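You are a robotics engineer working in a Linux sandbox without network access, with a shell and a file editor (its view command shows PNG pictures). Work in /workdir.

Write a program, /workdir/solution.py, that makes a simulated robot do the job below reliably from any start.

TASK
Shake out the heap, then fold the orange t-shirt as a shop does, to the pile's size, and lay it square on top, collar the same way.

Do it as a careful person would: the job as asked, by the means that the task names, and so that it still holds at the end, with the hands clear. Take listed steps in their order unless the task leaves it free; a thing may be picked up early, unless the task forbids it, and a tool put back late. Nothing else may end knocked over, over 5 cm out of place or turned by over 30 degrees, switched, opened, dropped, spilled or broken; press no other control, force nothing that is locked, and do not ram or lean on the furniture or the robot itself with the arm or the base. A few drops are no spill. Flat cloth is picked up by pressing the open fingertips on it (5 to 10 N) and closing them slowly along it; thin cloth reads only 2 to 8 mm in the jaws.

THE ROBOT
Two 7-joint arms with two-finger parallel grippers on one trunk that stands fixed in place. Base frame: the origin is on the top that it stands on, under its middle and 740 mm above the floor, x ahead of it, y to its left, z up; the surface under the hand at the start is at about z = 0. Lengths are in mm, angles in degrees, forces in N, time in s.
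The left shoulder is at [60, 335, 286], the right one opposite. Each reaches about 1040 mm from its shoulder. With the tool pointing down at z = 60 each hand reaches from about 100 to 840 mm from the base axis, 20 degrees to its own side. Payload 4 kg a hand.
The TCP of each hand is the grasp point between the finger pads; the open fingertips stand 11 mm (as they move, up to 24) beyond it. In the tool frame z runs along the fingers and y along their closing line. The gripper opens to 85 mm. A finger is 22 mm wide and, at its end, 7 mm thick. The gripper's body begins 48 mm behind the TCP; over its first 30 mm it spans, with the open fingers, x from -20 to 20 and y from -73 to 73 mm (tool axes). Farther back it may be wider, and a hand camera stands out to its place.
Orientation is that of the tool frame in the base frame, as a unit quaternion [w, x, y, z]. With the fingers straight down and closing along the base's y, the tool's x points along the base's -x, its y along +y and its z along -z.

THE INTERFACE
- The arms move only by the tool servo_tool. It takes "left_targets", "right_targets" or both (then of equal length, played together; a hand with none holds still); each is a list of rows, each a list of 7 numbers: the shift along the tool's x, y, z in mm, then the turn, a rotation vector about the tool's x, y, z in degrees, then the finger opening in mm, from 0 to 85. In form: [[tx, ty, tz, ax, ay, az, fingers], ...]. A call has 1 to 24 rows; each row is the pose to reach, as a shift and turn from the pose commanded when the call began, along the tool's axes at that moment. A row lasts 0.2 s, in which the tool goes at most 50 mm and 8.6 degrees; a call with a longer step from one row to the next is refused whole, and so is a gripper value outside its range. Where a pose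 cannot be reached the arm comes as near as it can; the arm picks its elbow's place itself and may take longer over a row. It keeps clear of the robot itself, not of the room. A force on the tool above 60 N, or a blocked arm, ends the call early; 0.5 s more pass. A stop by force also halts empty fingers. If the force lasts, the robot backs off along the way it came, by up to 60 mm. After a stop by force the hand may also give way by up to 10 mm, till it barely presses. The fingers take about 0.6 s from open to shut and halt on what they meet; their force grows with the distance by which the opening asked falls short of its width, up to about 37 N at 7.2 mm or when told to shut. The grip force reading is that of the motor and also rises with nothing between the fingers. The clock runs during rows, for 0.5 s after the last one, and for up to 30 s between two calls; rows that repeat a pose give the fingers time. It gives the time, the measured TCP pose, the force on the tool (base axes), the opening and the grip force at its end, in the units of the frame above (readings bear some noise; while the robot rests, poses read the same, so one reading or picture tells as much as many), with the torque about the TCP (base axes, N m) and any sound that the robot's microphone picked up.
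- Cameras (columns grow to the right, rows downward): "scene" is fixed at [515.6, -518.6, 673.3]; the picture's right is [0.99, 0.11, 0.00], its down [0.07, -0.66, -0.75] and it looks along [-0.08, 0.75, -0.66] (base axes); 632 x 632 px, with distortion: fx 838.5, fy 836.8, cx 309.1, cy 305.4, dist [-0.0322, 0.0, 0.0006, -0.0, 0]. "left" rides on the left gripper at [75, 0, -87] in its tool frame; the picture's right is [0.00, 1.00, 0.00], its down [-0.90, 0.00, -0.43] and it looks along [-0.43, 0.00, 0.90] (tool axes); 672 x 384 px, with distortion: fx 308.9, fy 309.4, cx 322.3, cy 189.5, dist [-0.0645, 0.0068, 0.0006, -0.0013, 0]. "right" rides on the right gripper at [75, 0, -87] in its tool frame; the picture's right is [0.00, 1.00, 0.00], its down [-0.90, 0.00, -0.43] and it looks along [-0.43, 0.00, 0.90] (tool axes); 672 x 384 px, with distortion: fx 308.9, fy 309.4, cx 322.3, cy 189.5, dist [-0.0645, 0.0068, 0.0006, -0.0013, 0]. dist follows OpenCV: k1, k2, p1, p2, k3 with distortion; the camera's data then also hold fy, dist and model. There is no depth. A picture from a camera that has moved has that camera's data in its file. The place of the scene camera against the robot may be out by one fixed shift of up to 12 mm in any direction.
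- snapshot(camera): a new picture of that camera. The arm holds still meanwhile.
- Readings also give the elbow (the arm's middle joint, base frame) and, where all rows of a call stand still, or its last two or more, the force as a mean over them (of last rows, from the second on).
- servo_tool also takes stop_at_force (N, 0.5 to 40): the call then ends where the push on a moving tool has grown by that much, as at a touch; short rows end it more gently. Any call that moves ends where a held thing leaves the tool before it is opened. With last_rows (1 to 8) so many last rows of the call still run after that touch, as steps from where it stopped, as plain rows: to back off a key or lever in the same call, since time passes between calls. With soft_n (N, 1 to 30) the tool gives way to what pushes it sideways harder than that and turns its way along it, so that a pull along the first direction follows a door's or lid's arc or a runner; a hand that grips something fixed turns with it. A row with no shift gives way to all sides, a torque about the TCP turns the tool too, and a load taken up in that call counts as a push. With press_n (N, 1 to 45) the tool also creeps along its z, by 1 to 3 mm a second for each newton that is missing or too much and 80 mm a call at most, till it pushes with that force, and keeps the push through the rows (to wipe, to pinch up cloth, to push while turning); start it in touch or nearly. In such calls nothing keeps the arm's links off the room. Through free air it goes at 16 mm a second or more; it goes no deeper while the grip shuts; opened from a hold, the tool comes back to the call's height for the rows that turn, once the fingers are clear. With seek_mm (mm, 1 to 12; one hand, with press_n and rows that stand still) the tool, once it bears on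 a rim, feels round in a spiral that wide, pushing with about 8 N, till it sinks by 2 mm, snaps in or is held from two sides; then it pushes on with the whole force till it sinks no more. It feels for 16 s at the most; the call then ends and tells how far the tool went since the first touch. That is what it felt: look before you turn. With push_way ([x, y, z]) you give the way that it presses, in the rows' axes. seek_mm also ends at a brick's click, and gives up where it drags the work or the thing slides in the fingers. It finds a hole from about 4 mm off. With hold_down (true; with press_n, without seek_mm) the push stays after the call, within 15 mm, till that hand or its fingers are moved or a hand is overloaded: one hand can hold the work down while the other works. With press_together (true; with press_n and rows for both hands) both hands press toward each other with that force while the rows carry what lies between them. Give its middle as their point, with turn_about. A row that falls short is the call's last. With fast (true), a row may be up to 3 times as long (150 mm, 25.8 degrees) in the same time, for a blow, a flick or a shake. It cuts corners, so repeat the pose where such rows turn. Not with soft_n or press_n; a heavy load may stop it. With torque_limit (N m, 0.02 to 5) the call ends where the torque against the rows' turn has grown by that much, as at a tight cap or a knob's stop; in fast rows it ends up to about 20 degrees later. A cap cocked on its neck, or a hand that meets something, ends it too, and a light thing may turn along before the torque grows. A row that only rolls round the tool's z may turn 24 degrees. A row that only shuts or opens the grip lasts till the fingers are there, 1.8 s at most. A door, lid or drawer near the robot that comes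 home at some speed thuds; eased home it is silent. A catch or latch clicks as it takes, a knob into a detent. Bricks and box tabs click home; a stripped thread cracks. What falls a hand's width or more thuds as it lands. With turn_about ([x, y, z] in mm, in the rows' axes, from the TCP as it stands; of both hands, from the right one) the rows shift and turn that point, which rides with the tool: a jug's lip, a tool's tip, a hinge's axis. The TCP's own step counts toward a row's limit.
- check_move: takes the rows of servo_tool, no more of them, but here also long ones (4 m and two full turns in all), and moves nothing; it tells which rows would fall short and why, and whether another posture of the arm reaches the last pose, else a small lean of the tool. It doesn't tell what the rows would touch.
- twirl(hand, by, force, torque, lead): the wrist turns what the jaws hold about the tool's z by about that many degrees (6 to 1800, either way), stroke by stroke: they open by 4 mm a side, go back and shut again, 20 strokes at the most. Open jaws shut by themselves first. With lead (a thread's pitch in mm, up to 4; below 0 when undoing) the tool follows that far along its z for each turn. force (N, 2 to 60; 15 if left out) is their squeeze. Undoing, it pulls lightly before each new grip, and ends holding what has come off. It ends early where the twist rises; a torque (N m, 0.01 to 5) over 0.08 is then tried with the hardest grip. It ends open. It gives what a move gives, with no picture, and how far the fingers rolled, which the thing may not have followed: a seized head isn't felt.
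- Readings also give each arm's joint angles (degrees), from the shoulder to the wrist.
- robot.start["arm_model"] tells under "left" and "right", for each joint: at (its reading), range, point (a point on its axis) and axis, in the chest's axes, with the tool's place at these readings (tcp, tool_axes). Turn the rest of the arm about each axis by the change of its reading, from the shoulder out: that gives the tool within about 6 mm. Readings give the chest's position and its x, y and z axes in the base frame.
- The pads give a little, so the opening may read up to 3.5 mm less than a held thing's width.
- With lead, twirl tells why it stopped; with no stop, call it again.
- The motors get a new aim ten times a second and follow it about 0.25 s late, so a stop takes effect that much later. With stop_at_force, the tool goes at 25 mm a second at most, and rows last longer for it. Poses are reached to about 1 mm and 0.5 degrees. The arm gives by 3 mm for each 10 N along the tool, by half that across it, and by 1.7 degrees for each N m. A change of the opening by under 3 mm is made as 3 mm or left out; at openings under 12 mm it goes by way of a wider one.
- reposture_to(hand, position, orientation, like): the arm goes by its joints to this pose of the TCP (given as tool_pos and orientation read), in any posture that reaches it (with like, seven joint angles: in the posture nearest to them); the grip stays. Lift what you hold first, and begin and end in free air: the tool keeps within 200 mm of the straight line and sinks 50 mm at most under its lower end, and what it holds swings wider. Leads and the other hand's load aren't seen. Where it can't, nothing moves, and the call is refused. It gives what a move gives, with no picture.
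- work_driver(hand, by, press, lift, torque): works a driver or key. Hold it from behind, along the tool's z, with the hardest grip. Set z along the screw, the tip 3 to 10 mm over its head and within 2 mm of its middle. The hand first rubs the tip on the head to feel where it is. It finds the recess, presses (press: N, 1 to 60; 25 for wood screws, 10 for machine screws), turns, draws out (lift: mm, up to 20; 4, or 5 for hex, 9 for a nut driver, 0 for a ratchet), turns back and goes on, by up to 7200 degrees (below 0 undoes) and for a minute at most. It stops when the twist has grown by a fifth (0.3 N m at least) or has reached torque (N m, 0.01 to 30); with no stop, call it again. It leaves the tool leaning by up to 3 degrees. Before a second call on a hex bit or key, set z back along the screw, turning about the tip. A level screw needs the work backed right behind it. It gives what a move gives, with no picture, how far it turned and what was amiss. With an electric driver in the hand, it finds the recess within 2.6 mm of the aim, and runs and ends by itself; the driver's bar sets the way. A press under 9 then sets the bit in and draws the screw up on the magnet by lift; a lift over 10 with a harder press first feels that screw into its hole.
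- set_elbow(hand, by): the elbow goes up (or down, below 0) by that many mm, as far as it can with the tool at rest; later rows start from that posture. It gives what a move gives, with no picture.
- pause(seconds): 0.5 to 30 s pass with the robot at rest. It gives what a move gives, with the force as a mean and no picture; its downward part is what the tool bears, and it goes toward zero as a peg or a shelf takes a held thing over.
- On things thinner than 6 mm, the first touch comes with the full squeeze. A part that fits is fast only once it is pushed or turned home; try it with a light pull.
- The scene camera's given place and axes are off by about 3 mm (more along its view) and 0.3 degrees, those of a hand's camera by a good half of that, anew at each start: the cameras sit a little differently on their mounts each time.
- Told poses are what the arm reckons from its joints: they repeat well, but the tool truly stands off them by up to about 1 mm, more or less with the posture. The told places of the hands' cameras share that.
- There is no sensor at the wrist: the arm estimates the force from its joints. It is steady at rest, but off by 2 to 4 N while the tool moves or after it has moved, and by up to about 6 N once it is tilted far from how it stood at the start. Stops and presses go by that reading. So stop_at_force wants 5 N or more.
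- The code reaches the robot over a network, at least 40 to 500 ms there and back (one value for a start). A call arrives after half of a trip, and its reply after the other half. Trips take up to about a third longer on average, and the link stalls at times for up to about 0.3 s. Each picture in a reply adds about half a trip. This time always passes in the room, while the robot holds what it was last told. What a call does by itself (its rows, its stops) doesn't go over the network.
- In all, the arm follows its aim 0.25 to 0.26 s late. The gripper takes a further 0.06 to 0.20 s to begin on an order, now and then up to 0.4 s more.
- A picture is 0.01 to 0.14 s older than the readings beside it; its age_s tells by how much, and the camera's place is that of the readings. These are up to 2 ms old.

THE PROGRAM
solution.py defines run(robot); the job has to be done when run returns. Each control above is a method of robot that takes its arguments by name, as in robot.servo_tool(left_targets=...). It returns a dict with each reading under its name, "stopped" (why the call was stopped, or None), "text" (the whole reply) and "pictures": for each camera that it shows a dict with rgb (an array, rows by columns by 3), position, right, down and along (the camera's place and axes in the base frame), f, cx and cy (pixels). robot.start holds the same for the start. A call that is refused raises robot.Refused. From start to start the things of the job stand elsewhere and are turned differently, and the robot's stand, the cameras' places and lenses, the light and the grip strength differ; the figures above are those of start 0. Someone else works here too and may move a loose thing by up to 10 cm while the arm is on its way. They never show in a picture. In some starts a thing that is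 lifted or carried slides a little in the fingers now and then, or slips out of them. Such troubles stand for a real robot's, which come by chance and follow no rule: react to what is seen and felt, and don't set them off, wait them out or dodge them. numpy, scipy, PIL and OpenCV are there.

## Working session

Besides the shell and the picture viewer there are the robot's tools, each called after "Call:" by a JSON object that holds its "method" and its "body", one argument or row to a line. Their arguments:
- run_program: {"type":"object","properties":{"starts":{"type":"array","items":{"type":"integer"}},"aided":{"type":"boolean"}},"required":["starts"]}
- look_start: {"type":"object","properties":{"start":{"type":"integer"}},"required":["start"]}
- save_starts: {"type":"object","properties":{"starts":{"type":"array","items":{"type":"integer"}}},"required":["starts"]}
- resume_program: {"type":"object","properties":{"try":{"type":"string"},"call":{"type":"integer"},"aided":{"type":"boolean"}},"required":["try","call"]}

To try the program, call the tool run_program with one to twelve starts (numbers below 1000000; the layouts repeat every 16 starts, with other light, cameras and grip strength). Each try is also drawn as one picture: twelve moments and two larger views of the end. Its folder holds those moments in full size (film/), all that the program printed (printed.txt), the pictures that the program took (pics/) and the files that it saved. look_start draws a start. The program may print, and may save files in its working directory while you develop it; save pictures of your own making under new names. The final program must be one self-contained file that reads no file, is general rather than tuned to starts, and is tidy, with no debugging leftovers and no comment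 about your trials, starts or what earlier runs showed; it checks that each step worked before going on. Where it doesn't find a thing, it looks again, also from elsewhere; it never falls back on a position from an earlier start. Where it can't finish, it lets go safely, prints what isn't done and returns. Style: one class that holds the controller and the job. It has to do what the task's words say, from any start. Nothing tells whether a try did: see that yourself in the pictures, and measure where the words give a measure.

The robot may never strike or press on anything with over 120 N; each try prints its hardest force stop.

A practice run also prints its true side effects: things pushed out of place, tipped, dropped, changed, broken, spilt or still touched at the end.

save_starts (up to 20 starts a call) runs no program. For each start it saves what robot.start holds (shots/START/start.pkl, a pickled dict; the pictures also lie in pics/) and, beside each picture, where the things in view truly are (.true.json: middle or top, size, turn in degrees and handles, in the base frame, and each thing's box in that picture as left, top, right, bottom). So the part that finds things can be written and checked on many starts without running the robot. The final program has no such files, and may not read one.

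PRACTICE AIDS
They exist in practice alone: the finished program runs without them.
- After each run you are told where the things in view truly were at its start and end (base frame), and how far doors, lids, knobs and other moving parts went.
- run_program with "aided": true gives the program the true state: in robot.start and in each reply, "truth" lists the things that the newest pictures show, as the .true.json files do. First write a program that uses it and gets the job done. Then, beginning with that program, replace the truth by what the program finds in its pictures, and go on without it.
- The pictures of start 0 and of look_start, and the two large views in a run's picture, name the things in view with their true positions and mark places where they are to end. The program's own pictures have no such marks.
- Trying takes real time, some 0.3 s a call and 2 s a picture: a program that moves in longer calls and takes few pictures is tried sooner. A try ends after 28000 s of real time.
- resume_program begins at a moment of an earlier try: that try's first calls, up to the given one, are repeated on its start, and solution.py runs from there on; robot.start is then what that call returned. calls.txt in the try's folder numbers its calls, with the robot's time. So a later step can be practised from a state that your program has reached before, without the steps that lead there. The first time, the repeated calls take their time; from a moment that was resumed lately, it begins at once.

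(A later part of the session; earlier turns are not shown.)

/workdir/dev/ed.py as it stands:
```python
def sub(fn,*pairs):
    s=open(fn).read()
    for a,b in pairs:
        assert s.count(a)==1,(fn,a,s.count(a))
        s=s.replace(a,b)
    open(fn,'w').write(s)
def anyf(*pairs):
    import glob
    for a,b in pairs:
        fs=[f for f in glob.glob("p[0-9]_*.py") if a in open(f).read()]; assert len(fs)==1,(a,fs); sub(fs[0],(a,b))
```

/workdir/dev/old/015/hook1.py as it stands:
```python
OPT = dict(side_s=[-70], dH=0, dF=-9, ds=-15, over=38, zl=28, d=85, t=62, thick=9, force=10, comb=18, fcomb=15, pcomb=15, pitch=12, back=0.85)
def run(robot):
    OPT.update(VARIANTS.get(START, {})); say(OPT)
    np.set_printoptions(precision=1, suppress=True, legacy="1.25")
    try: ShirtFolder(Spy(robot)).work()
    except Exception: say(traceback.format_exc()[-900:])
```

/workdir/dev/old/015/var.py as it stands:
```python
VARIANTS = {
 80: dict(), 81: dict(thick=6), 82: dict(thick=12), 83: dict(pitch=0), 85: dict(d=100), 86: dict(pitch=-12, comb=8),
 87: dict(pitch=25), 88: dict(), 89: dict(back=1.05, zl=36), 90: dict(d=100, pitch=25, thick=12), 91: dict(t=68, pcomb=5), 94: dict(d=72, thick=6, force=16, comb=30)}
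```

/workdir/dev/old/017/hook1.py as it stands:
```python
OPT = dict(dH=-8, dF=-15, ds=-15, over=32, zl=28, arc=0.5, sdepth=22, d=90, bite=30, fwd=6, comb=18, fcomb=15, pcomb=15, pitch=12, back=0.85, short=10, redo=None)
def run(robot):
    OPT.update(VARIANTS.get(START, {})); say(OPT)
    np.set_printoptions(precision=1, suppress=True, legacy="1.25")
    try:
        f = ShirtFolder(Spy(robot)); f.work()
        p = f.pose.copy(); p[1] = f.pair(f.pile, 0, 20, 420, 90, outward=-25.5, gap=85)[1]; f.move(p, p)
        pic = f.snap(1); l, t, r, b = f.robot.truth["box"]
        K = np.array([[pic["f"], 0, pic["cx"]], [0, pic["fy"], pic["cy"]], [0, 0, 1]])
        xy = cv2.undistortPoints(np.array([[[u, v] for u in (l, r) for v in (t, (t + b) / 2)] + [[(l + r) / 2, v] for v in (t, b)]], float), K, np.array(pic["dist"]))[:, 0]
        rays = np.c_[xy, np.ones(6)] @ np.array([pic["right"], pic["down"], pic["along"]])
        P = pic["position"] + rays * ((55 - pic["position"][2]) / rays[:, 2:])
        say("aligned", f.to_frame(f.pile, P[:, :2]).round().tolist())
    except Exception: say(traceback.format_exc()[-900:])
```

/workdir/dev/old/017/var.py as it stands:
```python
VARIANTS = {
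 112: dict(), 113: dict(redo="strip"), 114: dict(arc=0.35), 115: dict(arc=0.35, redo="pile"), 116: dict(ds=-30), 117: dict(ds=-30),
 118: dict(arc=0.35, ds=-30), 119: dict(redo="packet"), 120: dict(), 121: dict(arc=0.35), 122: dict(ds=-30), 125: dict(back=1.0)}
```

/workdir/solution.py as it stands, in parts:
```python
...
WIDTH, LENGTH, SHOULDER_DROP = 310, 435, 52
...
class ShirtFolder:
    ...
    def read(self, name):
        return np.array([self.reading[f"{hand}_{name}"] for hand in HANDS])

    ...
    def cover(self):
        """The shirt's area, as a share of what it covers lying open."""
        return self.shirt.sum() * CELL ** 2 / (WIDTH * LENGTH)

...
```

```bash
cd /workdir/dev; cat p5_job.py; cat mk.sh; cat var.py
```

```text
    # ---- The job ----

    def attempt(self, action, *arguments):
        """Do one piece of handling; if it is cut short, put the shirt down. The caller looks at the outcome."""
        try:
            action(*arguments)
            self.mishaps = 0
        except RuntimeError:
            self.mishaps += 1
            self.put_down()

    def lies_open(self):
        """Whether the shirt lies flat and face down, its collar toward the robot."""
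        hem, _ = self.find_hem()
        if hem is None or abs(hem[2]) > 20 or self.cover() < 0.9 or self.face_up():
            return False
        return self.body(200)[1] > 0.94 * LENGTH

    def shake_out(self):
        """Spread the shirt till it lies open."""
        self.find_shirt()
        for _ in range(SPREADS):
            self.attempt(self.spread)
            self.find_shirt()
            if self.lies_open():
                return
        raise RuntimeError("it did not come to lie open")

    def smooth_sleeves(self):
        """Draw out any sleeve that lies tucked under its shoulder."""
        for _ in range(2):
            frame, length = self.body(200)
            s, slack = self.tucks(frame, length)
            if slack.max() < 18:
                return
            self.attempt(self.draw_cuffs, frame, s, slack, slack >= 18)
            self.find_shirt()

    def fold_in(self, frame, stretch, line, height, goal):
        """Fold whatever stands out beyond the lines on both sides along a stretch onto the back."""
        for tried in range(TRIES + 1):
            s = self.outermost(frame, stretch, line)
            busy = self.edges(frame, s) > self.pile_size[1] / 2 + 22
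            if not busy.any():
                return
            if tried < TRIES:
                beside = s + 22 * min(tried, self.mishaps)
                self.attempt(self.turn_flaps, frame, beside, busy, line, height, goal, tried)
                self.find_shirt()
        raise RuntimeError("a side did not stay folded")

    def fold_sides(self):
        """Fold the sides in, first near the hem, then by the cuffs; the bend takes up some of the width."""
        frame, half = self.body(200)[0], self.pile_size[1] / 2
        self.fold_in(frame, (-76, -64), half - 4, 10, -70)
        self.fold_in(frame, (-LENGTH, -150), half - 18, 16, CUFF_S - 27)
        frame = self.body(350)[0]
        if not all(-40 < self.edges(frame, s).sum() - 2 * half < 28 for s in (-100, -200, -300)):
            raise RuntimeError("its sides did not fold to the pile's width")

    def fold_half(self):
        """Fold the collar over to the hem; give the hem's frame and the lower half's edges."""
        for tried in range(TRIES):
            frame, length = self.body(350)
            lower = self.edges(frame, -70)
            self.attempt(self.turn_collar, frame, length, tried)
            self.find_shirt()
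            if self.face_up():
                return frame, lower
        raise RuntimeError("its collar did not come over to the hem")

    def stack(self, frame, lower):
        """Lay the folded shirt on the pile, looking at both just before."""
        for tried in range(TRIES):
            self.find_pile(self.pile[:2])
            self.find_shirt()
            middle, size = self.box(frame)
            mark = self.print_frame(self.colour, self.shirt)
            if mark is None or np.abs(size - self.pile_size).max() > 40:
                raise RuntimeError("it did not fold to the pile's size")
            self.print_due = self.to_frame(frame, mark[:2]) - middle
            self.attempt(self.carry_to_pile, frame, np.maximum(lower - 30 - 6 * tried, 45))
            if self.stacked:
                return
        raise RuntimeError("it could not be carried")

    def lies_square(self):
        """Whether the shirt keeps within the pile's edges, its print upright and where it is due."""
        cloth, mark = self.printed(self.look_at_pile(self.pile[:2]), self.pile_top + 15)
        if mark is None or abs(self.wrap(mark[2] - self.pile[2])) > 25:
            return False
        beyond = np.abs(self.to_frame(self.pile, GRID[cloth])) - self.pile_size / 2
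        return max(beyond.max(), np.abs(self.to_frame(self.pile, mark[:2]) - self.print_due).max()) < 25

    def unstack(self):
        """Lift the shirt off the pile by its collar and lay it in the lane."""
        collar = self.to_table(self.pile, [self.pile_size[0] / 2 - 18, 0])
        self.spread_by_tip(collar, self.pile[2], self.pile_top + 3)
        self.stacked = False

    def work(self):
        """Do the job; where a step cannot be mended, shake the shirt out anew."""
        for rounds_left in reversed(range(ROUNDS)):
            try:
                if not self.stacked:
                    undone = "shaken out, folded or stacked"
                    if self.lane is None:
                        self.survey()
                    self.shake_out()
                    self.smooth_sleeves()
                    undone = "folded or stacked"
                    self.fold_sides()
                    frame, lower = self.fold_half()
                    undone = "stacked"
                    self.stack(frame, lower)
                undone = "seen to lie square on the pile"
                if self.lies_square():
                    return
                report = "The shirt does not lie square on the pile."
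                if rounds_left:
                    self.unstack()
            except (RuntimeError, ValueError) as trouble:
                report = f"The shirt is not {undone}: {trouble}."
                self.put_down()
        print(report)


def run(robot):
    ShirtFolder(robot).work()
#!/bin/bash
# mk.sh: dev build;  mk.sh final: the plain program
cd /workdir/dev
if [ "$1" = final ]; then cat p[0-9]_*.py > ../solution.py
else ( echo "SRC = r'''"; cat p[0-9]_*.py; echo "'''"; cat hook0.py var.py ${1:-hook1.py} ) > ../solution.py; fi
python3 - <<'PY'
import ast,glob
ast.parse(open('/workdir/solution.py').read())
src="".join(open(f).read() for f in sorted(glob.glob("p[0-9]_*.py"))); ast.parse(src)
exec(open("var.py").read())
for k,v in VARIANTS.items():
    s=src
    for a,b in v: assert s.count(a)==1,(k,a,s.count(a)); s=s.replace(a,b)
    ast.parse(s)
print("lines",src.count("\n"),"longest",max(map(len,src.split("\n"))))
PY
CAP = ("= 3, 10, 3", "= 1, 3, 3")
LOW = ("self.cover() > 0.5 and", "self.cover() > 0.4 and")
FAR = ("min(self.walls[X] - 80, 620)", "min(self.walls[X] - 60, 620)")
VARIANTS = {k: [CAP, LOW] + [FAR] * (k > 510) for k in range(424, 610, 16)}
```

```bash
cd /workdir; sed -n 55,90p runs/032_start568/calls.txt | cut -c1-220; echo; grep -n -i -E "stop|force" runs/032_start568/log.txt | head -20 | cut -c1-400; cat dev/hook0.py | head -80
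```

```text
55 125.4 s servo_tool
56 126.8 s servo_tool
57 128.6 s servo_tool
58 131.1 s servo_tool
59 134.3 s servo_tool
60 134.5 s snapshot
61 134.9 s snapshot
62 138.7 s servo_tool
63 140.4 s servo_tool
64 143.1 s servo_tool
65 144.0 s servo_tool
66 148.6 s servo_tool
67 153.1 s servo_tool
68 155.4 s servo_tool
69 155.7 s snapshot
70 156.0 s snapshot
71 159.2 s servo_tool
72 161.5 s servo_tool
73 163.1 s servo_tool
74 168.9 s servo_tool
75 170.8 s servo_tool
76 173.7 s servo_tool
77 173.9 s snapshot
78 174.3 s snapshot
79 178.1 s servo_tool
80 180.4 s servo_tool
81 182.6 s servo_tool
82 183.5 s servo_tool
83 189.6 s servo_tool
84 195.1 s servo_tool
85 198.0 s servo_tool
86 198.2 s snapshot
87 198.6 s snapshot
88 202.3 s servo_tool
89 204.1 s servo_tool
90 206.4 s servo_tool

91:#73 [1391s t=163.1] servo attempt/turn_flaps/pinch n=7 | 284,462,36 F0,-2,4 w17.0 E233,438,654 J-30,29,5,140,-26,13,63 | 264,28,27 F1,2,3 w11.5 E143,-80,614 J73,38,20,118,-37,26,-26 STOP stopped in row 5 (left hand): the force on the tool passed its limit at 60 N (the readings are from after the stop); the commanded pose is now the measured one
92:Interrupted: stopped in row 5 (left hand): the force on the tool passed its limit at 60 N (the readings are from after the stop); the commanded pose is now the measured one
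import os, sys, time, json, traceback
_log = open("log.txt", "w")
def say(*a): print(*a, file=_log, flush=True)
START = int(os.getcwd().split("start")[-1].split("_")[0])
def things(r, name): return [o for o in r.get("truth") or [] if o["name"] == name]
class Spy:
    def __init__(s, robot):
        s.r = robot; s.start = robot.start; s.Refused = robot.Refused; s.t0 = time.time(); s.n = 0; s.truth = None
    def __getattr__(s, name):
        def call(**kw):
            l = getattr(s.r, name)(**kw); s.n += 1
            who = "/".join(f.name for f in traceback.extract_stack()[-7:-1] if f.name not in ("move", "play", "command", "run", "<listcomp>", "<module>", "work"))
            if name == "snapshot":
                t = things(l, "orange t-shirt")
                if t:
                    s.truth = t[0]
                    if kw["camera"] == "right": say("   truth", {k: np.round(v).astype(int).tolist() if k != "lies_open" else v for k, v in t[0].items() if k not in ("name", "box")})
                say(f"#{s.n} snap {kw['camera']} {who.split('/snap')[0].split('/')[-1]}")
            elif name == "check_move": say(l)
            else:
                I = lambda v: ",".join(str(int(round(x))) for x in v)
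                say(f"#{s.n} [{time.time()-s.t0:.0f}s t={l['clock']}] {name[:5]} {who} n={len(kw.get('left_targets', []))}", *[f"| {I(l[h+'_tool_pos'])} F{I(l[h+'_ft_force'])} w{l[h+'_width']} E{I(l[h+'_elbow'])} J{I(l[h+'_joint angles'])}" for h in ("left", "right")], "STOP " + l["stopped"] if l["stopped"] else "", *[f"STOP {k}: {v}" for k, v in l.items() if "reach" in k or "sound" in k])
            return l
        return call
```

```bash
cd /workdir; sed -n 84,100p runs/032_start568/log.txt | cut -c1-330; ls runs/032_start568 runs/032_start568/pics runs/032_start568/film | head -80
```

```text
#69 snap left look
   truth {'centre': [337, 229, 7], 'corners': [[127, 184, 2], [271, 17, 3], [559, 304, 5], [279, 461, 11]], 'top_z': 30, 'own_corners': [[519, 248, 12], [545, 183, 18], [261, 20, 2], [268, 455, 16]], 'lies_open': 0.73, 'neck': [137, 233, 5]}
#70 snap right look
flap [-70.2 -72.1] [96.9 85.6]
flap [-284.9 -279.4] [236.5 207.9]
#71 [1361s t=159.2] servo attempt/turn_flaps/pinch n=7 | 281,461,90 F-1,1,1 w29.6 E187,382,683 J-20,19,17,137,-16,28,54 | 265,23,90 F1,2,0 w29.2 E104,-111,642 J80,32,30,115,-28,38,-34 
#72 [1374s t=161.5] servo attempt/turn_flaps/pinch n=5 | 285,466,32 F1,7,20 w34.0 E240,437,651 J-29,30,6,140,-26,12,62 | 265,24,26 F0,1,3 w29.2 E138,-75,611 J74,39,22,117,-36,27,-28 
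#73 [1391s t=163.1] servo attempt/turn_flaps/pinch n=7 | 284,462,36 F0,-2,4 w17.0 E233,438,654 J-30,29,5,140,-26,13,63 | 264,28,27 F1,2,3 w11.5 E143,-80,614 J73,38,20,118,-37,26,-26 STOP stopped in row 5 (left hand): the force on the tool passed its limit at 60 N (the readings are from after the stop); the commanded pose is now 
Interrupted: stopped in row 5 (left hand): the force on the tool passed its limit at 60 N (the readings are from after the stop); the commanded pose is now the measured one
#74 [1436s t=168.9] servo attempt/put_down/put_down n=1 | 285,463,36 F-1,-2,2 w0.0 E234,439,653 J-30,29,5,140,-25,13,63 | 265,28,27 F1,2,3 w3.0 E141,-79,614 J73,38,21,118,-37,26,-27 
#75 [1451s t=170.8] servo attempt/put_down/put_down n=4 | 285,464,85 F0,2,0 w30.0 E188,391,682 J-23,20,14,137,-18,26,56 | 264,28,76 F0,1,-1 w30.0 E114,-108,639 J78,32,27,116,-31,33,-32 
#76 [1455s t=173.7] servo find_shirt/look/hover n=8 | 422,388,460 F0,2,1 w85.1 E126,365,700 J-24,10,-8,68,-9,105,104 | 419,85,460 F0,2,1 w84.7 E251,-203,639 J35,34,-29,36,11,105,34 
#77 snap left look
   truth {'centre': [337, 230, 7], 'corners': [[127, 184, 2], [273, 22, 7], [559, 304, 5], [275, 465, 12]], 'top_z': 31, 'own_corners': [[519, 248, 13], [545, 183, 18], [264, 32, 1], [264, 462, 13]], 'lies_open': 0.74, 'neck': [137, 233, 5]}
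#78 snap right look
flap [-286.7 -280.7] [240.2 202. ]
#79 [1462s t=178.1] servo attempt/turn_flaps/pinch n=7 | 302,444,90 F0,1,1 w34.0 E192,383,682 J-20,20,11,135,-13,28,45 | 286,38,89 F0,1,2 w34.0 E110,-95,631 J80,34,32,110,-28,41,-34 
runs/032_start568:
calls.txt
film
film.png
log.txt
pics
printed.txt
solution.py

runs/032_start568/film:
00_0s.png
01_21s.png
02_43s.png
03_62s.png
04_80s.png
05_105s.png
06_118s.png
07_143s.png
08_171s.png
09_206s.png
10_249s.png
11_281s.png

runs/032_start568/pics:
000_left.json
000_left.png
000_right.json
000_right.png
000_scene.json
000_scene.png
008_left.json
008_left.png
009_right.json
009_right.png
014_right.json
014_right.png
017_left.json
017_left.png
018_right.json
018_right.png
037_left.json
037_left.png
038_right.json
038_right.png
056_left.json
056_left.png
057_right.json
057_right.png
067_left.json
067_left.png
068_right.json
068_right.png
079_left.json
079_left.png
080_right.json
080_right.png
090_left.json
090_left.png
091_right.json
091_right.png
100_left.json
100_left.png
101_right.json
101_right.png
111_left.json
111_left.png
112_right.json
112_right.png
124_left.json
124_left.png
125_right.json
125_right.png
136_left.json
136_left.png
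137_right.json
137_right.png
140_right.json
140_right.png
142_left.json
142_left.png
```

```bash
cd /workdir; python3 - <<'E'
from PIL import Image
d='runs/032_start568/'
ims=[Image.open(d+p).convert('RGB') for p in ('pics/079_left.png','pics/090_left.png','film/08_171s.png','film/07_143s.png')]
W=Image.new('RGB',(1344,384+700),'white')
W.paste(ims[0],(0,0));W.paste(ims[1],(672,0))
for k,im in enumerate(ims[2:]):
    im.thumbnail((672,700));W.paste(im,(672*k,384))
W.save('/tmp/v.png')
E
```

```text
(no output)
```

View /tmp/v.png

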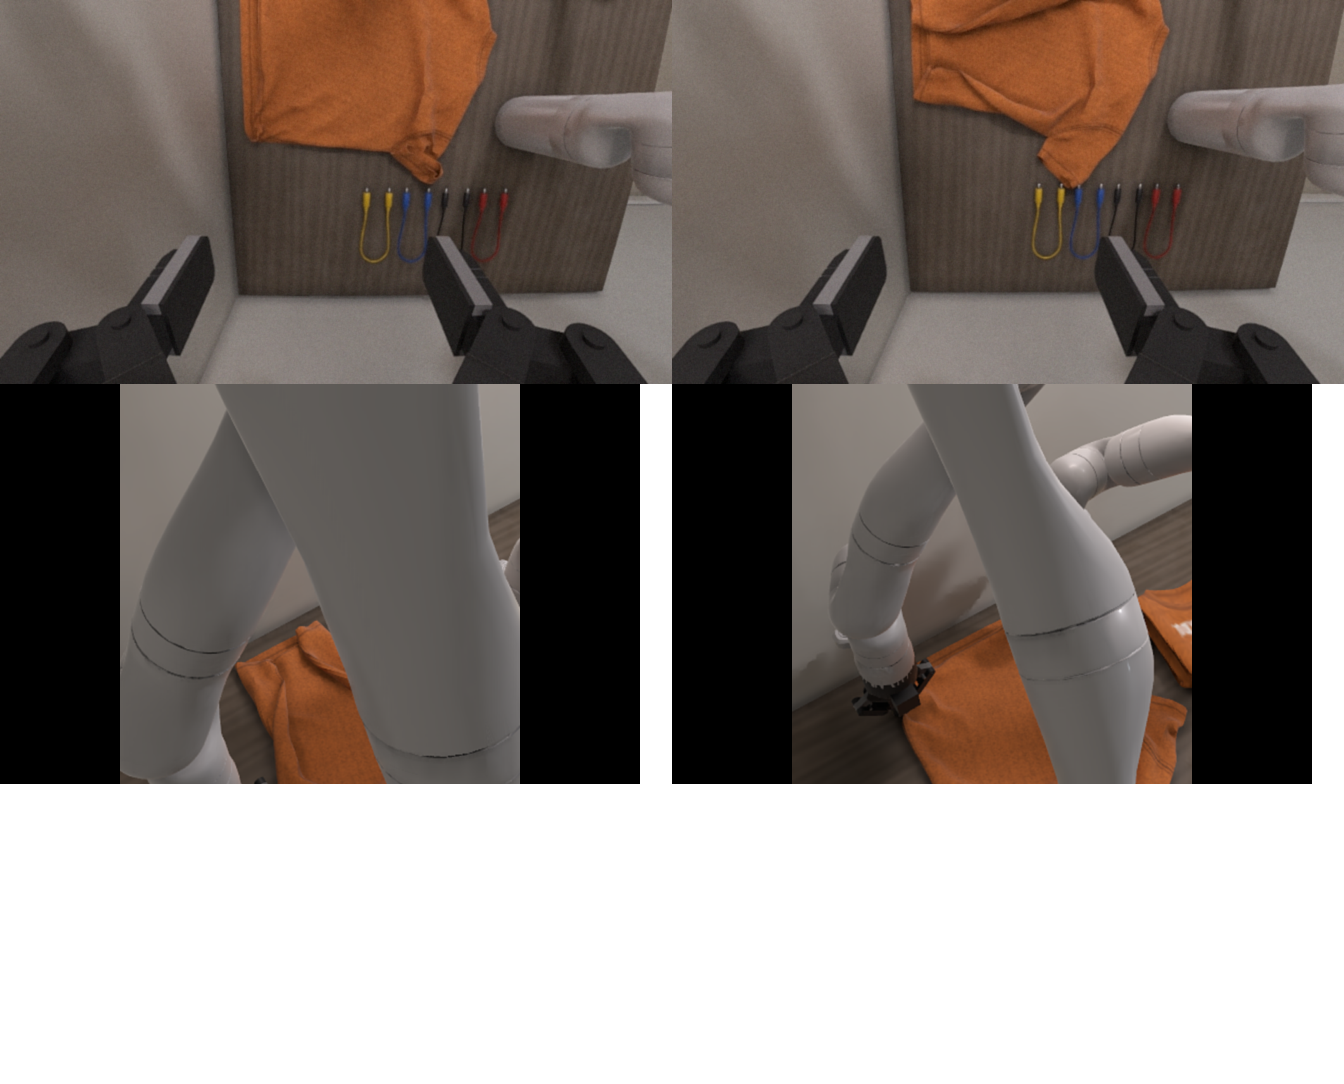

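```bash
cd /workdir/dev; cat hook1.py | head -70; grep -h -i -E "^open|lies_open ->|^lies" ../runs/03[0-2]_*/log.txt | head -40
```

```text
for _old, _new in VARIANTS.get(START, []):
    assert SRC.count(_old) == 1, _old
    SRC = SRC.replace(_old, _new)
exec(compile(SRC, "sol", "exec"))
class Dev(ShirtFolder):
    def survey(s):
        super().survey(); say("survey", s.walls, s.pile, s.pile_size, s.pile_top, s.lane)
    def spread(s):
        say("hem", *s.find_hem(), s.face_up(), s.shirt.sum() * 4, s.stage); super().spread()
    def spread_by_tip(s, *a):
        say("tip", a); super().spread_by_tip(*a)
    def tucks(s, *a):
        r = super().tucks(*a); say("sleeves", *r); return r
    def fold_sides(s):
        say("open", *s.body(200), round(100 * s.cover()))
        try: super().fold_sides()
        finally:
            (frame, length), width = s.body(350), 0
            say("strip", frame, length, width, [s.edges(frame, -x).round().tolist() for x in (20, 100, 200, 300, 360)])
    def outermost(s, frame, *a):
        r = super().outermost(frame, *a); say("flap", r, s.edges(frame, r)); return r
    def box(s, frame):
        middle, size = super().box(frame)
        if sys._getframe(1).f_code.co_name == "stack": say("packet", np.array([*s.to_table(frame, middle), frame[2]]), size, middle, s.print_frame(s.colour, s.shirt))
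        return middle, size
    def printed(s, picture, z):
        cloth, mark = super().printed(picture, z); g = sys._getframe(1)
        if g.f_code.co_name == "lies_square" and mark is not None:
            say("final", np.max(np.abs(s.to_frame(s.pile, GRID[cloth])) - s.pile_size / 2), s.to_frame(s.pile, mark[:2]) - s.print_due, s.wrap(mark[2] - s.pile[2]))
        return cloth, mark
    def lies_square(s):
        r = super().lies_square(); say("DONE" if r else "Not square"); return r
    def put_down(s):
        e = sys.exc_info()[1]
        say("Interrupted:" if sys._getframe(1).f_code.co_name == "attempt" else "Starting over:", e)
        if isinstance(e, ValueError): say(traceback.format_exc()[-700:])
        super().put_down()
def run(robot):
    say(VARIANTS.get(START))
    np.set_printoptions(precision=1, suppress=True, legacy="1.25")
    try: Dev(Spy(robot)).work()
    except Exception: say(traceback.format_exc()[-900:])
open [544.7 213.2  -0.7] 432.29656508574504 97
open [528.1 209.2  -3.2] 412.13540415964655 95
open [548.1 216.8   0.8] 428.76367270404177 98
open [560.3 212.2  -2. ] 418.42959164712016 99
open [563.6 211.4   1.4] 424.60539539111227 99
open [545.8 208.7   1.2] 413.1763085519832 95
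open [556.1 211.8  -2.9] 431.74956125354714 105
open [537.1 227.4   2. ] 431.1646220434767 100
open [537.4 236.7  -1.5] 417.88885758293674 98
open [547.4 210.7  -0.7] 422.78717091043444 101
open [567.6 211.4  -1.2] 432.8596693681515 100
open [563.1 217.2  -0.3] 437.2910224501065 102
open [556.8 227.4   0.6] 423.3428638775233 98
open [562.  212.6  -0.3] 431.7082697364017 101
open [558.  220.4   0.1] 434.06027107771536 102
open [539.4 215.   -1.1] 410.6663142217481 96
open [553.8 213.7  -2.9] 426.3031031850981 100
```

```bash
cd /workdir/dev; cat fin.py; ls ../runs | cut -d_ -f1 | sort | uniq -c | tail -16
```

```text
"""fin.py RUN: open shirt, strip, packet and end of each plain try, with measures"""
from seq import *
ims=[]
sel=sys.argv[2].split(",") if len(sys.argv)>2 else None
for d in sorted(glob.glob(f"/workdir/runs/{sys.argv[1]}*"),key=lambda d:(d.split("/")[-1][:3],num(d))):
    if sel and str(num(d)) not in sel: continue
    L=looks(d)
    if len(L[-1])==2: print(num(d),"no end view"); continue
    S=[state(d,fs) for fs in L]
    op=[f for f,fs in zip(S,L) if len(fs)==2 and f.shirt.any() and f.cover()>0.9]
    strip=[f for f,fs in zip(S,L) if len(fs)==2 and f.shirt.any() and not f.face_up()][-1]; fr,ln=strip.body(350)
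    f=S[-2]; f.colour,_=f.top_view([load(x) for x in L[-2]],12); f.shirt=f.blobs(f.orange(f.colour)&~f.on_pile(6))[0]
    mid,size=f.box(fr); (_,(a,b),_)=cv2.minAreaRect(GRID[f.shirt].astype(np.float32))
    g=S[-1]; m=[x for x in g.blobs(g.orange(g.colour)) if g.sample(x,g.pile[:2])][0]; q=g.to_frame(g.pile,GRID[m]); mk=g.print_frame(g.colour,m)
    print(num(d),f"looks {len(L)} strip",[round(strip.edges(fr,-s).sum()) for s in (20,100,200,300,360)],f"packet {size[0]+2:.0f}x{size[1]+2:.0f} fill {f.shirt.sum()*4/(a+2)/(b+2):.2f} over {mid[0]+size[0]/2:.0f} | end s {q[:,0].min():.0f}..{q[:,0].max():.0f} t {q[:,1].min():.0f}..{q[:,1].max():.0f} print turn {g.wrap(mk[2]-g.pile[2]):.0f}")
    w=lambda f,hx,hy,z,c=None,marks=(): show(f.colour,marks,x=((f.place if c is None else c)[0]+np.array([-hx,hx])),y=((f.place if c is None else c)[1]+np.array([-hy,hy])),zoom=z,label=str(num(d)))
    row=[w(op[-1],250,250,1.05),w(strip,250,120,1.05),w(f,135,125,1.944),w(g,160,160,1.64,g.pile,[g.to_table(g.pile,np.array([[1,1],[1,-1],[-1,-1],[-1,1]])*[114.5,94.5])])]
    h=min(r.shape[0] for r in row); ims.append(np.hstack([r[:h] for r in row]))
sheet(ims,2)
     12 017
     12 018
     12 019
      1 020
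      1 021
      1 022
      1 023
     12 024
     12 025
     12 026
     12 027
      1 028
      1 029
      1 030
     12 031
      8 032
```

```bash
cd /workdir/dev; grep -E "^open" ../runs/0{19,2[0-6],28,29,3[0-2]}_*/log.txt | awk '{n=NF; print $(n-1), $n, $1}' | sed 's#../runs/##; s#/log.txt:open##' | sort -n | awk '{printf "%.0f %s %s; ", $1,$2,$3}'; echo
```

```text
411 96 032_start552; 412 95 031_start232; 413 95 031_start344; 415 311.8142968123217 025_start184; 418 98 031_start408; 418 99 031_start312; 420 316.18776730192315 025_start182; 423 101 032_start424; 423 318.0878974054407 025_start181; 423 98 032_start472; 424 316.0159508443619 025_start186; 425 99 031_start328; 425 307.0447072240012 019_start152; 426 320.00073194089805 025_start171; 426 100 032_start568; 428 316.1145719321811 025_start175; 428 320.16602367255905 025_start172; 428 103 026_start202; 429 98 031_start280; 429 99 026_start200; 431 100 031_start376; 432 101 032_start520; 432 105 031_start360; 432 103 026_start192; 432 97 030_start216; 432 305.0307666859632 019_start140; 433 312.02169878155644 025_start176; 433 100 032_start440; 434 102 032_start536; 434 318.0284500693971 025_start178; 435 103 026_start189; 435 311.02515017676086 019_start155; 435 308.08288573269044 019_start141; 435 102 026_start194; 436 302.12609156344365 019_start146; 436 308.4751846217134 024_start167; 436 309.0831248903653 019_start153; 436 102 026_start190; 437 306.0461377094208 024_start158; 437 314.0509911622746 024_start170; 437 310.0953934921716 024_start169; 437 102 026_start199; 437 308.0599091849842 025_start183; 437 102 032_start456; 437 310.1080010903005 024_start156; 438 306.01785925927345 019_start142; 438 308.02916037163794 019_start144; 438 302.17676861622874 024_start160; 438 310.09105501147883 024_start157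; 438 101 026_start195; 438 308.3074323494647 024_start161; 439 312.0395463183699 019_start143; 439 306.17414898262325 019_start145; 440 103 026_start187; 440 306.0167278187362 024_start163; 440 102 026_start191; 440 306.01613661298416 024_start162; 440 104 026_start188; 440 306.1934225648271 019_start154; 440 310.72886126604624 019_start147; 440 107 026_start201; 440 300.17816548527117 024_start159; 441 315.0357327463595 025_start180; 441 310.11155442001905 019_start147; 459 339.9051657099715 024_start160; 
```

```bash
cd /workdir/dev; python3 - <<'E'
from ed import anyf
anyf(("self.cover() > 0.5 and","self.cover() > 0.42 and"),("> 0.94 * LENGTH","> 0.955 * LENGTH"))
E
echo "VARIANTS = {}" > var.py; bash mk.sh final; python3 -m pyflakes ../solution.py 2>&1 | head; python3 - <<'E'
import re
s=open('/workdir/solution.py').read()
for n in re.findall(r"def (\w+)",s):
    if len(re.findall(r"\b"+n+r"\b",s))<2: print("unused",n)
for n in set(re.findall(r"\b[A-Z_]{2,}\b",s)):
    if len(re.findall(r"\b"+n+r"\b",s))<2: print("unused",n)
E
cp ../solution.py old/final033.py
```

```text
lines 844 longest 115
python3.13: No module named pyflakes
unused __init__
unused run
unused CHAIN_APPROX_NONE
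unused RETR_EXTERNAL
unused LEAN_Y
unused INTER_LINEAR
```

Call:
{"method": "run_program", "body": {
  "starts": [640,641,642,643,644,645,646,647,648,649,650,651]
}}

```text
start 640: the program ran to its end; ended at 184 s after 84 calls; force stops 0; side effects: none; picture: runs/033_start640/film.png
truly, at the start (base frame, mm): orange t-shirt middle [576.0, -36.0, 32.0], its own corners (two of the hem, then the upper outer ends) [[497.0, -29.0, 1.0], [570.0, -32.0, 1.0], [611.0, -141.0, 1.0], [532.0, 48.0, 1.0]], the middle of its top edge [656.0, -70.0, 5.0], 21% lying open; yellow plug middle [436.0, 276.0, 6.0], turned -179.0 degrees; yellow plug middle [394.0, 276.0, 6.0], turned -1.0 degrees; blue plug middle [361.0, 276.0, 6.0], turned -179.0 degrees; yellow lead middle [415.0, 358.0, 3.0]; blue plug middle [319.0, 276.0, 6.0], turned -1.0 degrees; blue lead middle [340.0, 358.0, 3.0]; black plug middle [286.0, 276.0, 6.0], turned -179.0 degrees; black plug middle [244.0, 276.0, 6.0], turned -1.0 degrees; folded orange t-shirt middle [269.0, -360.0, 31.0], turned -57.0 degrees; black lead middle [265.0, 358.0, 3.0]; folded orange t-shirt middle [274.0, -355.0, 10.0], turned -60.0 degrees; red plug middle [211.0, 276.0, 6.0], turned -179.0 degrees; red plug middle [169.0, 276.0, 6.0], turned -1.0 degrees; red lead middle [190.0, 358.0, 3.0]
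truly, at the end (base frame, mm): orange t-shirt middle [259.0, -357.0, 55.0], its own corners (two of the hem, then the upper outer ends) [[320.0, -280.0, 46.0], [355.0, -341.0, 45.0], [248.0, -324.0, 47.0], [301.0, -386.0, 57.0]], the middle of its top edge [358.0, -296.0, 43.0], 27% lying open; folded orange t-shirt middle [268.0, -362.0, 31.0], turned -57.0 degrees

start 641: the program ran to its end; ended at 201 s after 106 calls; force stops 0; side effects: none; picture: runs/033_start641/film.png
truly, at the start (base frame, mm): orange t-shirt middle [531.0, -15.0, 32.0], its own corners (two of the hem, then the upper outer ends) [[452.0, -10.0, 1.0], [525.0, -11.0, 1.0], [568.0, -120.0, 1.0], [486.0, 68.0, 1.0]], the middle of its top edge [612.0, -48.0, 5.0], 21% lying open; yellow plug middle [436.0, 276.0, 6.0], turned -179.0 degrees; yellow plug middle [394.0, 276.0, 6.0], turned -1.0 degrees; blue plug middle [361.0, 276.0, 6.0], turned -179.0 degrees; yellow lead middle [415.0, 358.0, 3.0]; blue plug middle [319.0, 276.0, 6.0], turned -1.0 degrees; black plug middle [286.0, 276.0, 6.0], turned -179.0 degrees; blue lead middle [340.0, 358.0, 3.0]; folded orange t-shirt middle [360.0, -370.0, 31.0], turned -71.0 degrees; black plug middle [244.0, 276.0, 6.0], turned -1.0 degrees; folded orange t-shirt middle [369.0, -360.0, 10.0], turned -73.0 degrees; black lead middle [265.0, 358.0, 3.0]; red plug middle [211.0, 276.0, 6.0], turned -179.0 degrees; red plug middle [169.0, 276.0, 6.0], turned -1.0 degrees; red lead middle [190.0, 358.0, 3.0]
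truly, at the end (base frame, mm): orange t-shirt middle [356.0, -366.0, 56.0], its own corners (two of the hem, then the upper outer ends) [[436.0, -313.0, 49.0], [452.0, -368.0, 52.0], [348.0, -339.0, 57.0], [410.0, -371.0, 54.0]], the middle of its top edge [468.0, -334.0, 42.0], 27% lying open; folded orange t-shirt middle [360.0, -370.0, 31.0], turned -71.0 degrees

start 642: the program ran to its end; ended at 198 s after 90 calls; force stops 0; side effects: none; picture: runs/033_start642/film.png
truly, at the start (base frame, mm): orange t-shirt middle [597.0, 95.0, 32.0], its own corners (two of the hem, then the upper outer ends) [[520.0, 117.0, 1.0], [592.0, 100.0, 1.0], [611.0, -15.0, 1.0], [570.0, 186.0, 1.0]], the middle of its top edge [669.0, 46.0, 5.0], 21% lying open; blue plug middle [411.0, 326.0, 6.0], turned -179.0 degrees; blue plug middle [369.0, 326.0, 6.0], turned -1.0 degrees; yellow plug middle [444.0, 326.0, 6.0], turned -1.0 degrees; folded orange t-shirt middle [346.0, -325.0, 31.0], turned -81.0 degrees; black plug middle [336.0, 326.0, 6.0], turned -179.0 degrees; yellow plug middle [486.0, 326.0, 6.0], turned -179.0 degrees; black plug middle [294.0, 326.0, 6.0], turned -1.0 degrees; folded orange t-shirt middle [357.0, -314.0, 10.0], turned -84.0 degrees; red plug middle [261.0, 326.0, 6.0], turned -179.0 degrees; blue lead middle [390.0, 408.0, 3.0]; yellow lead middle [465.0, 408.0, 3.0]; black lead middle [315.0, 408.0, 3.0]; red lead middle [240.0, 408.0, 3.0]
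truly, at the end (base frame, mm): orange t-shirt middle [342.0, -322.0, 56.0], its own corners (two of the hem, then the upper outer ends) [[425.0, -288.0, 48.0], [440.0, -335.0, 53.0], [335.0, -291.0, 53.0], [380.0, -348.0, 55.0]], the middle of its top edge [457.0, -313.0, 43.0], 26% lying open; folded orange t-shirt middle [346.0, -325.0, 31.0], turned -81.0 degrees

start 643: the program ran to its end; ended at 197 s after 93 calls; force stops 0; side effects: none; picture: runs/033_start643/film.png
truly, at the start (base frame, mm): orange t-shirt middle [562.0, -40.0, 32.0], its own corners (two of the hem, then the upper outer ends) [[483.0, -28.0, 1.0], [556.0, -35.0, 1.0], [590.0, -147.0, 1.0], [523.0, 47.0, 1.0]], the middle of its top edge [639.0, -78.0, 5.0], 21% lying open; yellow plug middle [436.0, 276.0, 6.0], turned -179.0 degrees; yellow plug middle [394.0, 276.0, 6.0], turned -1.0 degrees; blue plug middle [361.0, 276.0, 6.0], turned -179.0 degrees; yellow lead middle [415.0, 358.0, 3.0]; blue plug middle [319.0, 276.0, 6.0], turned -1.0 degrees; blue lead middle [340.0, 358.0, 3.0]; black plug middle [286.0, 276.0, 6.0], turned -179.0 degrees; black plug middle [244.0, 276.0, 6.0], turned -1.0 degrees; black lead middle [265.0, 358.0, 3.0]; red plug middle [211.0, 276.0, 6.0], turned -179.0 degrees; red plug middle [169.0, 276.0, 6.0], turned -1.0 degrees; red lead middle [190.0, 358.0, 3.0]; folded orange t-shirt middle [427.0, -438.0, 31.0], turned -86.0 degrees
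truly, at the end (base frame, mm): orange t-shirt middle [419.0, -435.0, 55.0], its own corners (two of the hem, then the upper outer ends) [[501.0, -408.0, 48.0], [511.0, -447.0, 54.0], [410.0, -415.0, 46.0], [459.0, -467.0, 57.0]], the middle of its top edge [534.0, -436.0, 44.0], 26% lying open

start 644: the program ran to its end; ended at 182 s after 94 calls; force stops 0; side effects: none; picture: runs/033_start644/film.png
truly, at the start (base frame, mm): orange t-shirt middle [557.0, -21.0, 32.0], its own corners (two of the hem, then the upper outer ends) [[478.0, -21.0, 1.0], [551.0, -17.0, 1.0], [602.0, -122.0, 1.0], [506.0, 59.0, 1.0]], the middle of its top edge [640.0, -48.0, 5.0], 21% lying open; yellow plug middle [436.0, 276.0, 6.0], turned -179.0 degrees; yellow plug middle [394.0, 276.0, 6.0], turned -1.0 degrees; blue plug middle [361.0, 276.0, 6.0], turned -179.0 degrees; blue plug middle [319.0, 276.0, 6.0], turned -1.0 degrees; black plug middle [286.0, 276.0, 6.0], turned -179.0 degrees; yellow lead middle [415.0, 358.0, 3.0]; black plug middle [244.0, 276.0, 6.0], turned -1.0 degrees; blue lead middle [340.0, 358.0, 3.0]; red plug middle [211.0, 276.0, 6.0], turned -179.0 degrees; black lead middle [265.0, 358.0, 3.0]; red plug middle [169.0, 276.0, 6.0], turned -1.0 degrees; red lead middle [190.0, 358.0, 3.0]; folded orange t-shirt middle [298.0, -408.0, 31.0], turned -95.0 degrees; folded orange t-shirt middle [308.0, -409.0, 10.0], turned -97.0 degrees
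truly, at the end (base frame, mm): orange t-shirt middle [293.0, -403.0, 55.0], its own corners (two of the hem, then the upper outer ends) [[384.0, -384.0, 48.0], [381.0, -445.0, 52.0], [288.0, -374.0, 46.0], [307.0, -445.0, 55.0]], the middle of its top edge [411.0, -417.0, 43.0], 27% lying open; folded orange t-shirt middle [298.0, -408.0, 31.0], turned -95.0 degrees

start 645: the program ran to its end; ended at 201 s after 82 calls; force stops 0; side effects: none; picture: runs/033_start645/film.png
truly, at the start (base frame, mm): orange t-shirt middle [561.0, 63.0, 32.0], its own corners (two of the hem, then the upper outer ends) [[481.0, 55.0, 1.0], [554.0, 66.0, 1.0], [614.0, -34.0, 1.0], [503.0, 138.0, 1.0]], the middle of its top edge [645.0, 43.0, 5.0], 21% lying open; yellow plug middle [436.0, 276.0, 6.0], turned -179.0 degrees; yellow plug middle [394.0, 276.0, 6.0], turned -1.0 degrees; blue plug middle [361.0, 276.0, 6.0], turned -179.0 degrees; yellow lead middle [415.0, 358.0, 3.0]; blue plug middle [319.0, 276.0, 6.0], turned -1.0 degrees; blue lead middle [340.0, 358.0, 3.0]; black plug middle [286.0, 276.0, 6.0], turned -179.0 degrees; black plug middle [244.0, 276.0, 6.0], turned -1.0 degrees; black lead middle [265.0, 358.0, 3.0]; red plug middle [211.0, 276.0, 6.0], turned -179.0 degrees; red plug middle [169.0, 276.0, 6.0], turned -1.0 degrees
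truly, at the end (base frame, mm): orange t-shirt middle [432.0, -415.0, 55.0], its own corners (two of the hem, then the upper outer ends) [[518.0, -416.0, 48.0], [502.0, -483.0, 46.0], [449.0, -396.0, 47.0], [465.0, -449.0, 57.0]], the middle of its top edge [539.0, -446.0, 43.0], 27% lying open; folded orange t-shirt middle [435.0, -417.0, 31.0], turned -105.0 degrees

start 646: the program ran to its end; ended at 196 s after 83 calls; force stops 0; side effects: none; picture: runs/033_start646/film.png
truly, at the start (base frame, mm): orange t-shirt middle [513.0, -63.0, 32.0], its own corners (two of the hem, then the upper outer ends) [[439.0, -92.0, 1.0], [506.0, -62.0, 1.0], [590.0, -142.0, 1.0], [437.0, -7.0, 1.0]], the middle of its top edge [600.0, -59.0, 5.0], 21% lying open; blue plug middle [361.0, 226.0, 6.0], turned -179.0 degrees; yellow plug middle [394.0, 226.0, 6.0], turned -1.0 degrees; blue plug middle [319.0, 226.0, 6.0], turned -1.0 degrees; yellow plug middle [436.0, 226.0, 6.0], turned -179.0 degrees; black plug middle [286.0, 226.0, 6.0], turned -179.0 degrees; folded orange t-shirt middle [288.0, -421.0, 31.0], turned -65.0 degrees; black plug middle [244.0, 226.0, 6.0], turned -1.0 degrees; folded orange t-shirt middle [295.0, -415.0, 10.0], turned -68.0 degrees; red plug middle [211.0, 226.0, 6.0], turned -179.0 degrees; blue lead middle [340.0, 308.0, 3.0]; yellow lead middle [415.0, 308.0, 3.0]; red plug middle [169.0, 226.0, 6.0], turned -1.0 degrees; black lead middle [265.0, 308.0, 3.0]
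truly, at the end (base frame, mm): orange t-shirt middle [281.0, -423.0, 55.0], its own corners (two of the hem, then the upper outer ends) [[359.0, -358.0, 45.0], [378.0, -412.0, 47.0], [270.0, -414.0, 52.0], [316.0, -435.0, 54.0]], the middle of its top edge [388.0, -380.0, 43.0], 27% lying open

start 647: the program ran to its end; ended at 194 s after 85 calls; force stops 0; side effects: none; picture: runs/033_start647/film.png
truly, at the start (base frame, mm): orange t-shirt middle [602.0, 296.0, 32.0], its own corners (two of the hem, then the upper outer ends) [[526.0, 273.0, 1.0], [594.0, 297.0, 1.0], [673.0, 211.0, 1.0], [530.0, 358.0, 1.0]], the middle of its top edge [689.0, 293.0, 5.0], 21% lying open; yellow plug middle [444.0, 526.0, 6.0], turned -1.0 degrees; blue plug middle [411.0, 526.0, 6.0], turned -179.0 degrees; yellow plug middle [486.0, 526.0, 6.0], turned -179.0 degrees; blue plug middle [369.0, 526.0, 6.0], turned -1.0 degrees; black plug middle [336.0, 526.0, 6.0], turned -179.0 degrees; folded orange t-shirt middle [319.0, -172.0, 31.0], turned -100.0 degrees; black plug middle [294.0, 526.0, 6.0], turned -1.0 degrees; yellow lead middle [465.0, 608.0, 3.0]; blue lead middle [390.0, 608.0, 3.0]; folded orange t-shirt middle [329.0, -175.0, 10.0], turned -102.0 degrees; red plug middle [261.0, 526.0, 6.0], turned -179.0 degrees; black lead middle [315.0, 608.0, 3.0]; red plug middle [219.0, 526.0, 6.0], turned -1.0 degrees; red lead middle [240.0, 608.0, 3.0]
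truly, at the end (base frame, mm): orange t-shirt middle [314.0, -170.0, 55.0], its own corners (two of the hem, then the upper outer ends) [[407.0, -167.0, 48.0], [400.0, -212.0, 47.0], [322.0, -138.0, 50.0], [336.0, -220.0, 56.0]], the middle of its top edge [428.0, -193.0, 43.0], 26% lying open

start 648: the program ran to its end; ended at 207 s after 100 calls; force stops 0; side effects: none; picture: runs/033_start648/film.png
truly, at the start (base frame, mm): orange t-shirt middle [470.0, 251.0, 32.0], its own corners (two of the hem, then the upper outer ends) [[393.0, 229.0, 1.0], [463.0, 253.0, 1.0], [540.0, 165.0, 1.0], [399.0, 314.0, 1.0]], the middle of its top edge [557.0, 247.0, 5.0], 20% lying open; yellow plug middle [336.0, 476.0, 6.0], turned -179.0 degrees; yellow plug middle [294.0, 476.0, 6.0], turned -1.0 degrees; yellow lead middle [315.0, 558.0, 3.0]; blue plug middle [261.0, 476.0, 6.0], turned -179.0 degrees; folded orange t-shirt middle [310.0, -152.0, 31.0], turned -110.0 degrees; folded orange t-shirt middle [319.0, -149.0, 10.0], turned -113.0 degrees; blue plug middle [219.0, 476.0, 6.0], turned -1.0 degrees; blue lead middle [240.0, 558.0, 3.0]
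truly, at the end (base frame, mm): orange t-shirt middle [304.0, -148.0, 58.0], its own corners (two of the hem, then the upper outer ends) [[393.0, -150.0, 45.0], [374.0, -194.0, 45.0], [298.0, -111.0, 53.0], [312.0, -200.0, 64.0]], the middle of its top edge [404.0, -196.0, 43.0], 24% lying open; folded orange t-shirt middle [310.0, -152.0, 31.0], turned -110.0 degrees; folded orange t-shirt middle [319.0, -149.0, 10.0], turned -113.0 degrees

start 649: the program ran to its end; ended at 306 s after 136 calls; force stops 0; side effects: none; picture: runs/033_start649/film.png
truly, at the start (base frame, mm): orange t-shirt middle [544.0, 249.0, 32.0], its own corners (two of the hem, then the upper outer ends) [[465.0, 254.0, 1.0], [538.0, 253.0, 1.0], [581.0, 144.0, 1.0], [499.0, 332.0, 1.0]], the middle of its top edge [625.0, 216.0, 5.0], 21% lying open; yellow plug middle [436.0, 476.0, 6.0], turned -179.0 degrees; yellow lead middle [415.0, 558.0, 3.0]; yellow plug middle [394.0, 476.0, 6.0], turned -1.0 degrees; blue plug middle [361.0, 476.0, 6.0], turned -179.0 degrees; blue lead middle [340.0, 558.0, 3.0]; blue plug middle [319.0, 476.0, 6.0], turned -1.0 degrees; black plug middle [286.0, 476.0, 6.0], turned -179.0 degrees; black lead middle [265.0, 558.0, 3.0]; black plug middle [244.0, 476.0, 6.0], turned -1.0 degrees; folded orange t-shirt middle [396.0, -211.0, 31.0], turned -121.0 degrees; red plug middle [211.0, 476.0, 6.0], turned -179.0 degrees; folded orange t-shirt middle [404.0, -208.0, 10.0], turned -123.0 degrees; red lead middle [190.0, 558.0, 3.0]; red plug middle [169.0, 476.0, 6.0], turned -1.0 degrees
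truly, at the end (base frame, mm): orange t-shirt middle [385.0, -204.0, 57.0], its own corners (two of the hem, then the upper outer ends) [[460.0, -230.0, 47.0], [443.0, -260.0, 48.0], [396.0, -185.0, 46.0], [408.0, -217.0, 72.0]], the middle of its top edge [488.0, -253.0, 43.0], 26% lying open; folded orange t-shirt middle [396.0, -211.0, 31.0], turned -121.0 degrees; folded orange t-shirt middle [404.0, -208.0, 10.0], turned -123.0 degrees

start 650: the program ran to its end; ended at 211 s after 93 calls; force stops 0; side effects: none; picture: runs/033_start650/film.png
truly, at the start (base frame, mm): orange t-shirt middle [466.0, 149.0, 32.0], its own corners (two of the hem, then the upper outer ends) [[389.0, 168.0, 1.0], [461.0, 154.0, 1.0], [485.0, 40.0, 1.0], [436.0, 239.0, 1.0]], the middle of its top edge [540.0, 103.0, 5.0], 21% lying open; yellow plug middle [386.0, 426.0, 6.0], turned -179.0 degrees; yellow plug middle [344.0, 426.0, 6.0], turned -1.0 degrees; blue plug middle [311.0, 426.0, 6.0], turned -179.0 degrees; blue plug middle [269.0, 426.0, 6.0], turned -1.0 degrees; yellow lead middle [365.0, 508.0, 3.0]; folded orange t-shirt middle [331.0, -203.0, 31.0], turned -73.0 degrees; black plug middle [236.0, 426.0, 6.0], turned -179.0 degrees; folded orange t-shirt middle [341.0, -192.0, 10.0], turned -76.0 degrees; blue lead middle [290.0, 508.0, 3.0]; black plug middle [194.0, 426.0, 6.0], turned -1.0 degrees; red plug middle [161.0, 426.0, 6.0], turned -179.0 degrees; black lead middle [215.0, 508.0, 3.0]; red plug middle [119.0, 426.0, 6.0], turned -1.0 degrees
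truly, at the end (base frame, mm): orange t-shirt middle [322.0, -200.0, 55.0], its own corners (two of the hem, then the upper outer ends) [[404.0, -160.0, 51.0], [415.0, -206.0, 48.0], [309.0, -156.0, 56.0], [370.0, -237.0, 56.0]], the middle of its top edge [430.0, -165.0, 43.0], 26% lying open; folded orange t-shirt middle [331.0, -203.0, 31.0], turned -73.0 degrees; folded orange t-shirt middle [341.0, -192.0, 10.0], turned -76.0 degrees

start 651: the program ran to its end; ended at 187 s after 82 calls; force stops 0; side effects: none; picture: runs/033_start651/film.png
truly, at the start (base frame, mm): orange t-shirt middle [603.0, -19.0, 32.0], its own corners (two of the hem, then the upper outer ends) [[531.0, -52.0, 1.0], [596.0, -19.0, 1.0], [685.0, -94.0, 1.0], [524.0, 33.0, 1.0]], the middle of its top edge [690.0, -10.0, 5.0], 20% lying open; yellow plug middle [444.0, 226.0, 6.0], turned -1.0 degrees; blue plug middle [411.0, 226.0, 6.0], turned -179.0 degrees; yellow plug middle [486.0, 226.0, 6.0], turned -179.0 degrees; blue plug middle [369.0, 226.0, 6.0], turned -1.0 degrees; black plug middle [336.0, 226.0, 6.0], turned -179.0 degrees; black plug middle [294.0, 226.0, 6.0], turned -1.0 degrees; yellow lead middle [465.0, 308.0, 3.0]; blue lead middle [390.0, 308.0, 3.0]; red plug middle [261.0, 226.0, 6.0], turned -179.0 degrees; black lead middle [315.0, 308.0, 3.0]; folded orange t-shirt middle [463.0, -404.0, 31.0], turned -95.0 degrees; red plug middle [219.0, 226.0, 6.0], turned -1.0 degrees; folded orange t-shirt middle [473.0, -406.0, 10.0], turned -98.0 degrees; red lead middle [240.0, 308.0, 3.0]
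truly, at the end (base frame, mm): orange t-shirt middle [455.0, -403.0, 56.0], its own corners (two of the hem, then the upper outer ends) [[549.0, -390.0, 45.0], [537.0, -441.0, 56.0], [452.0, -388.0, 47.0], [471.0, -430.0, 66.0]], the middle of its top edge [569.0, -409.0, 43.0], 27% lying open; folded orange t-shirt middle [463.0, -404.0, 31.0], turned -95.0 degrees
```

```bash
cd /workdir/dev; cat ../runs/033_*/printed.txt; python fin.py 033
```

```text
640 looks 11 strip [172, 184, 174, 164, 158] packet 222x196 fill 0.90 over 20 | end s -106..111 t -88..108 print turn -5
641 looks 14 strip [172, 182, 182, 180, 166] packet 217x197 fill 0.89 over 16 | end s -107..115 t -89..111 print turn -6
642 looks 12 strip [158, 166, 168, 160, 150] packet 222x183 fill 0.92 over 22 | end s -107..117 t -88..102 print turn -5
643 looks 12 strip [164, 180, 186, 174, 166] packet 220x192 fill 0.91 over 24 | end s -106..114 t -92..99 print turn -3
644 looks 12 strip [164, 178, 178, 168, 160] packet 221x189 fill 0.90 over 17 | end s -106..114 t -90..102 print turn -4
645 looks 11 strip [166, 178, 178, 174, 168] packet 221x196 fill 0.91 over 17 | end s -108..110 t -102..98 print turn -2
646 looks 11 strip [170, 178, 186, 178, 174] packet 221x197 fill 0.92 over 16 | end s -108..110 t -100..99 print turn -7
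647 looks 11 strip [171, 179, 178, 171, 165] packet 225x189 fill 0.90 over 22 | end s -109..115 t -90..98 print turn -4
648 looks 12 strip [158, 172, 172, 162, 160] packet 211x188 fill 0.93 over 10 | end s -109..106 t -89..98 print turn -4
649 looks 15 strip [170, 182, 176, 168, 158] packet 224x196 fill 0.88 over 25 | end s -109..108 t -97..97 print turn -0
650 looks 12 strip [170, 178, 172, 166, 158] packet 218x196 fill 0.90 over 22 | end s -109..108 t -94..97 print turn -4
651 looks 11 strip [172, 182, 188, 174, 158] packet 218x210 fill 0.85 over 20 | end s -107..107 t -98..103 print turn -3
```

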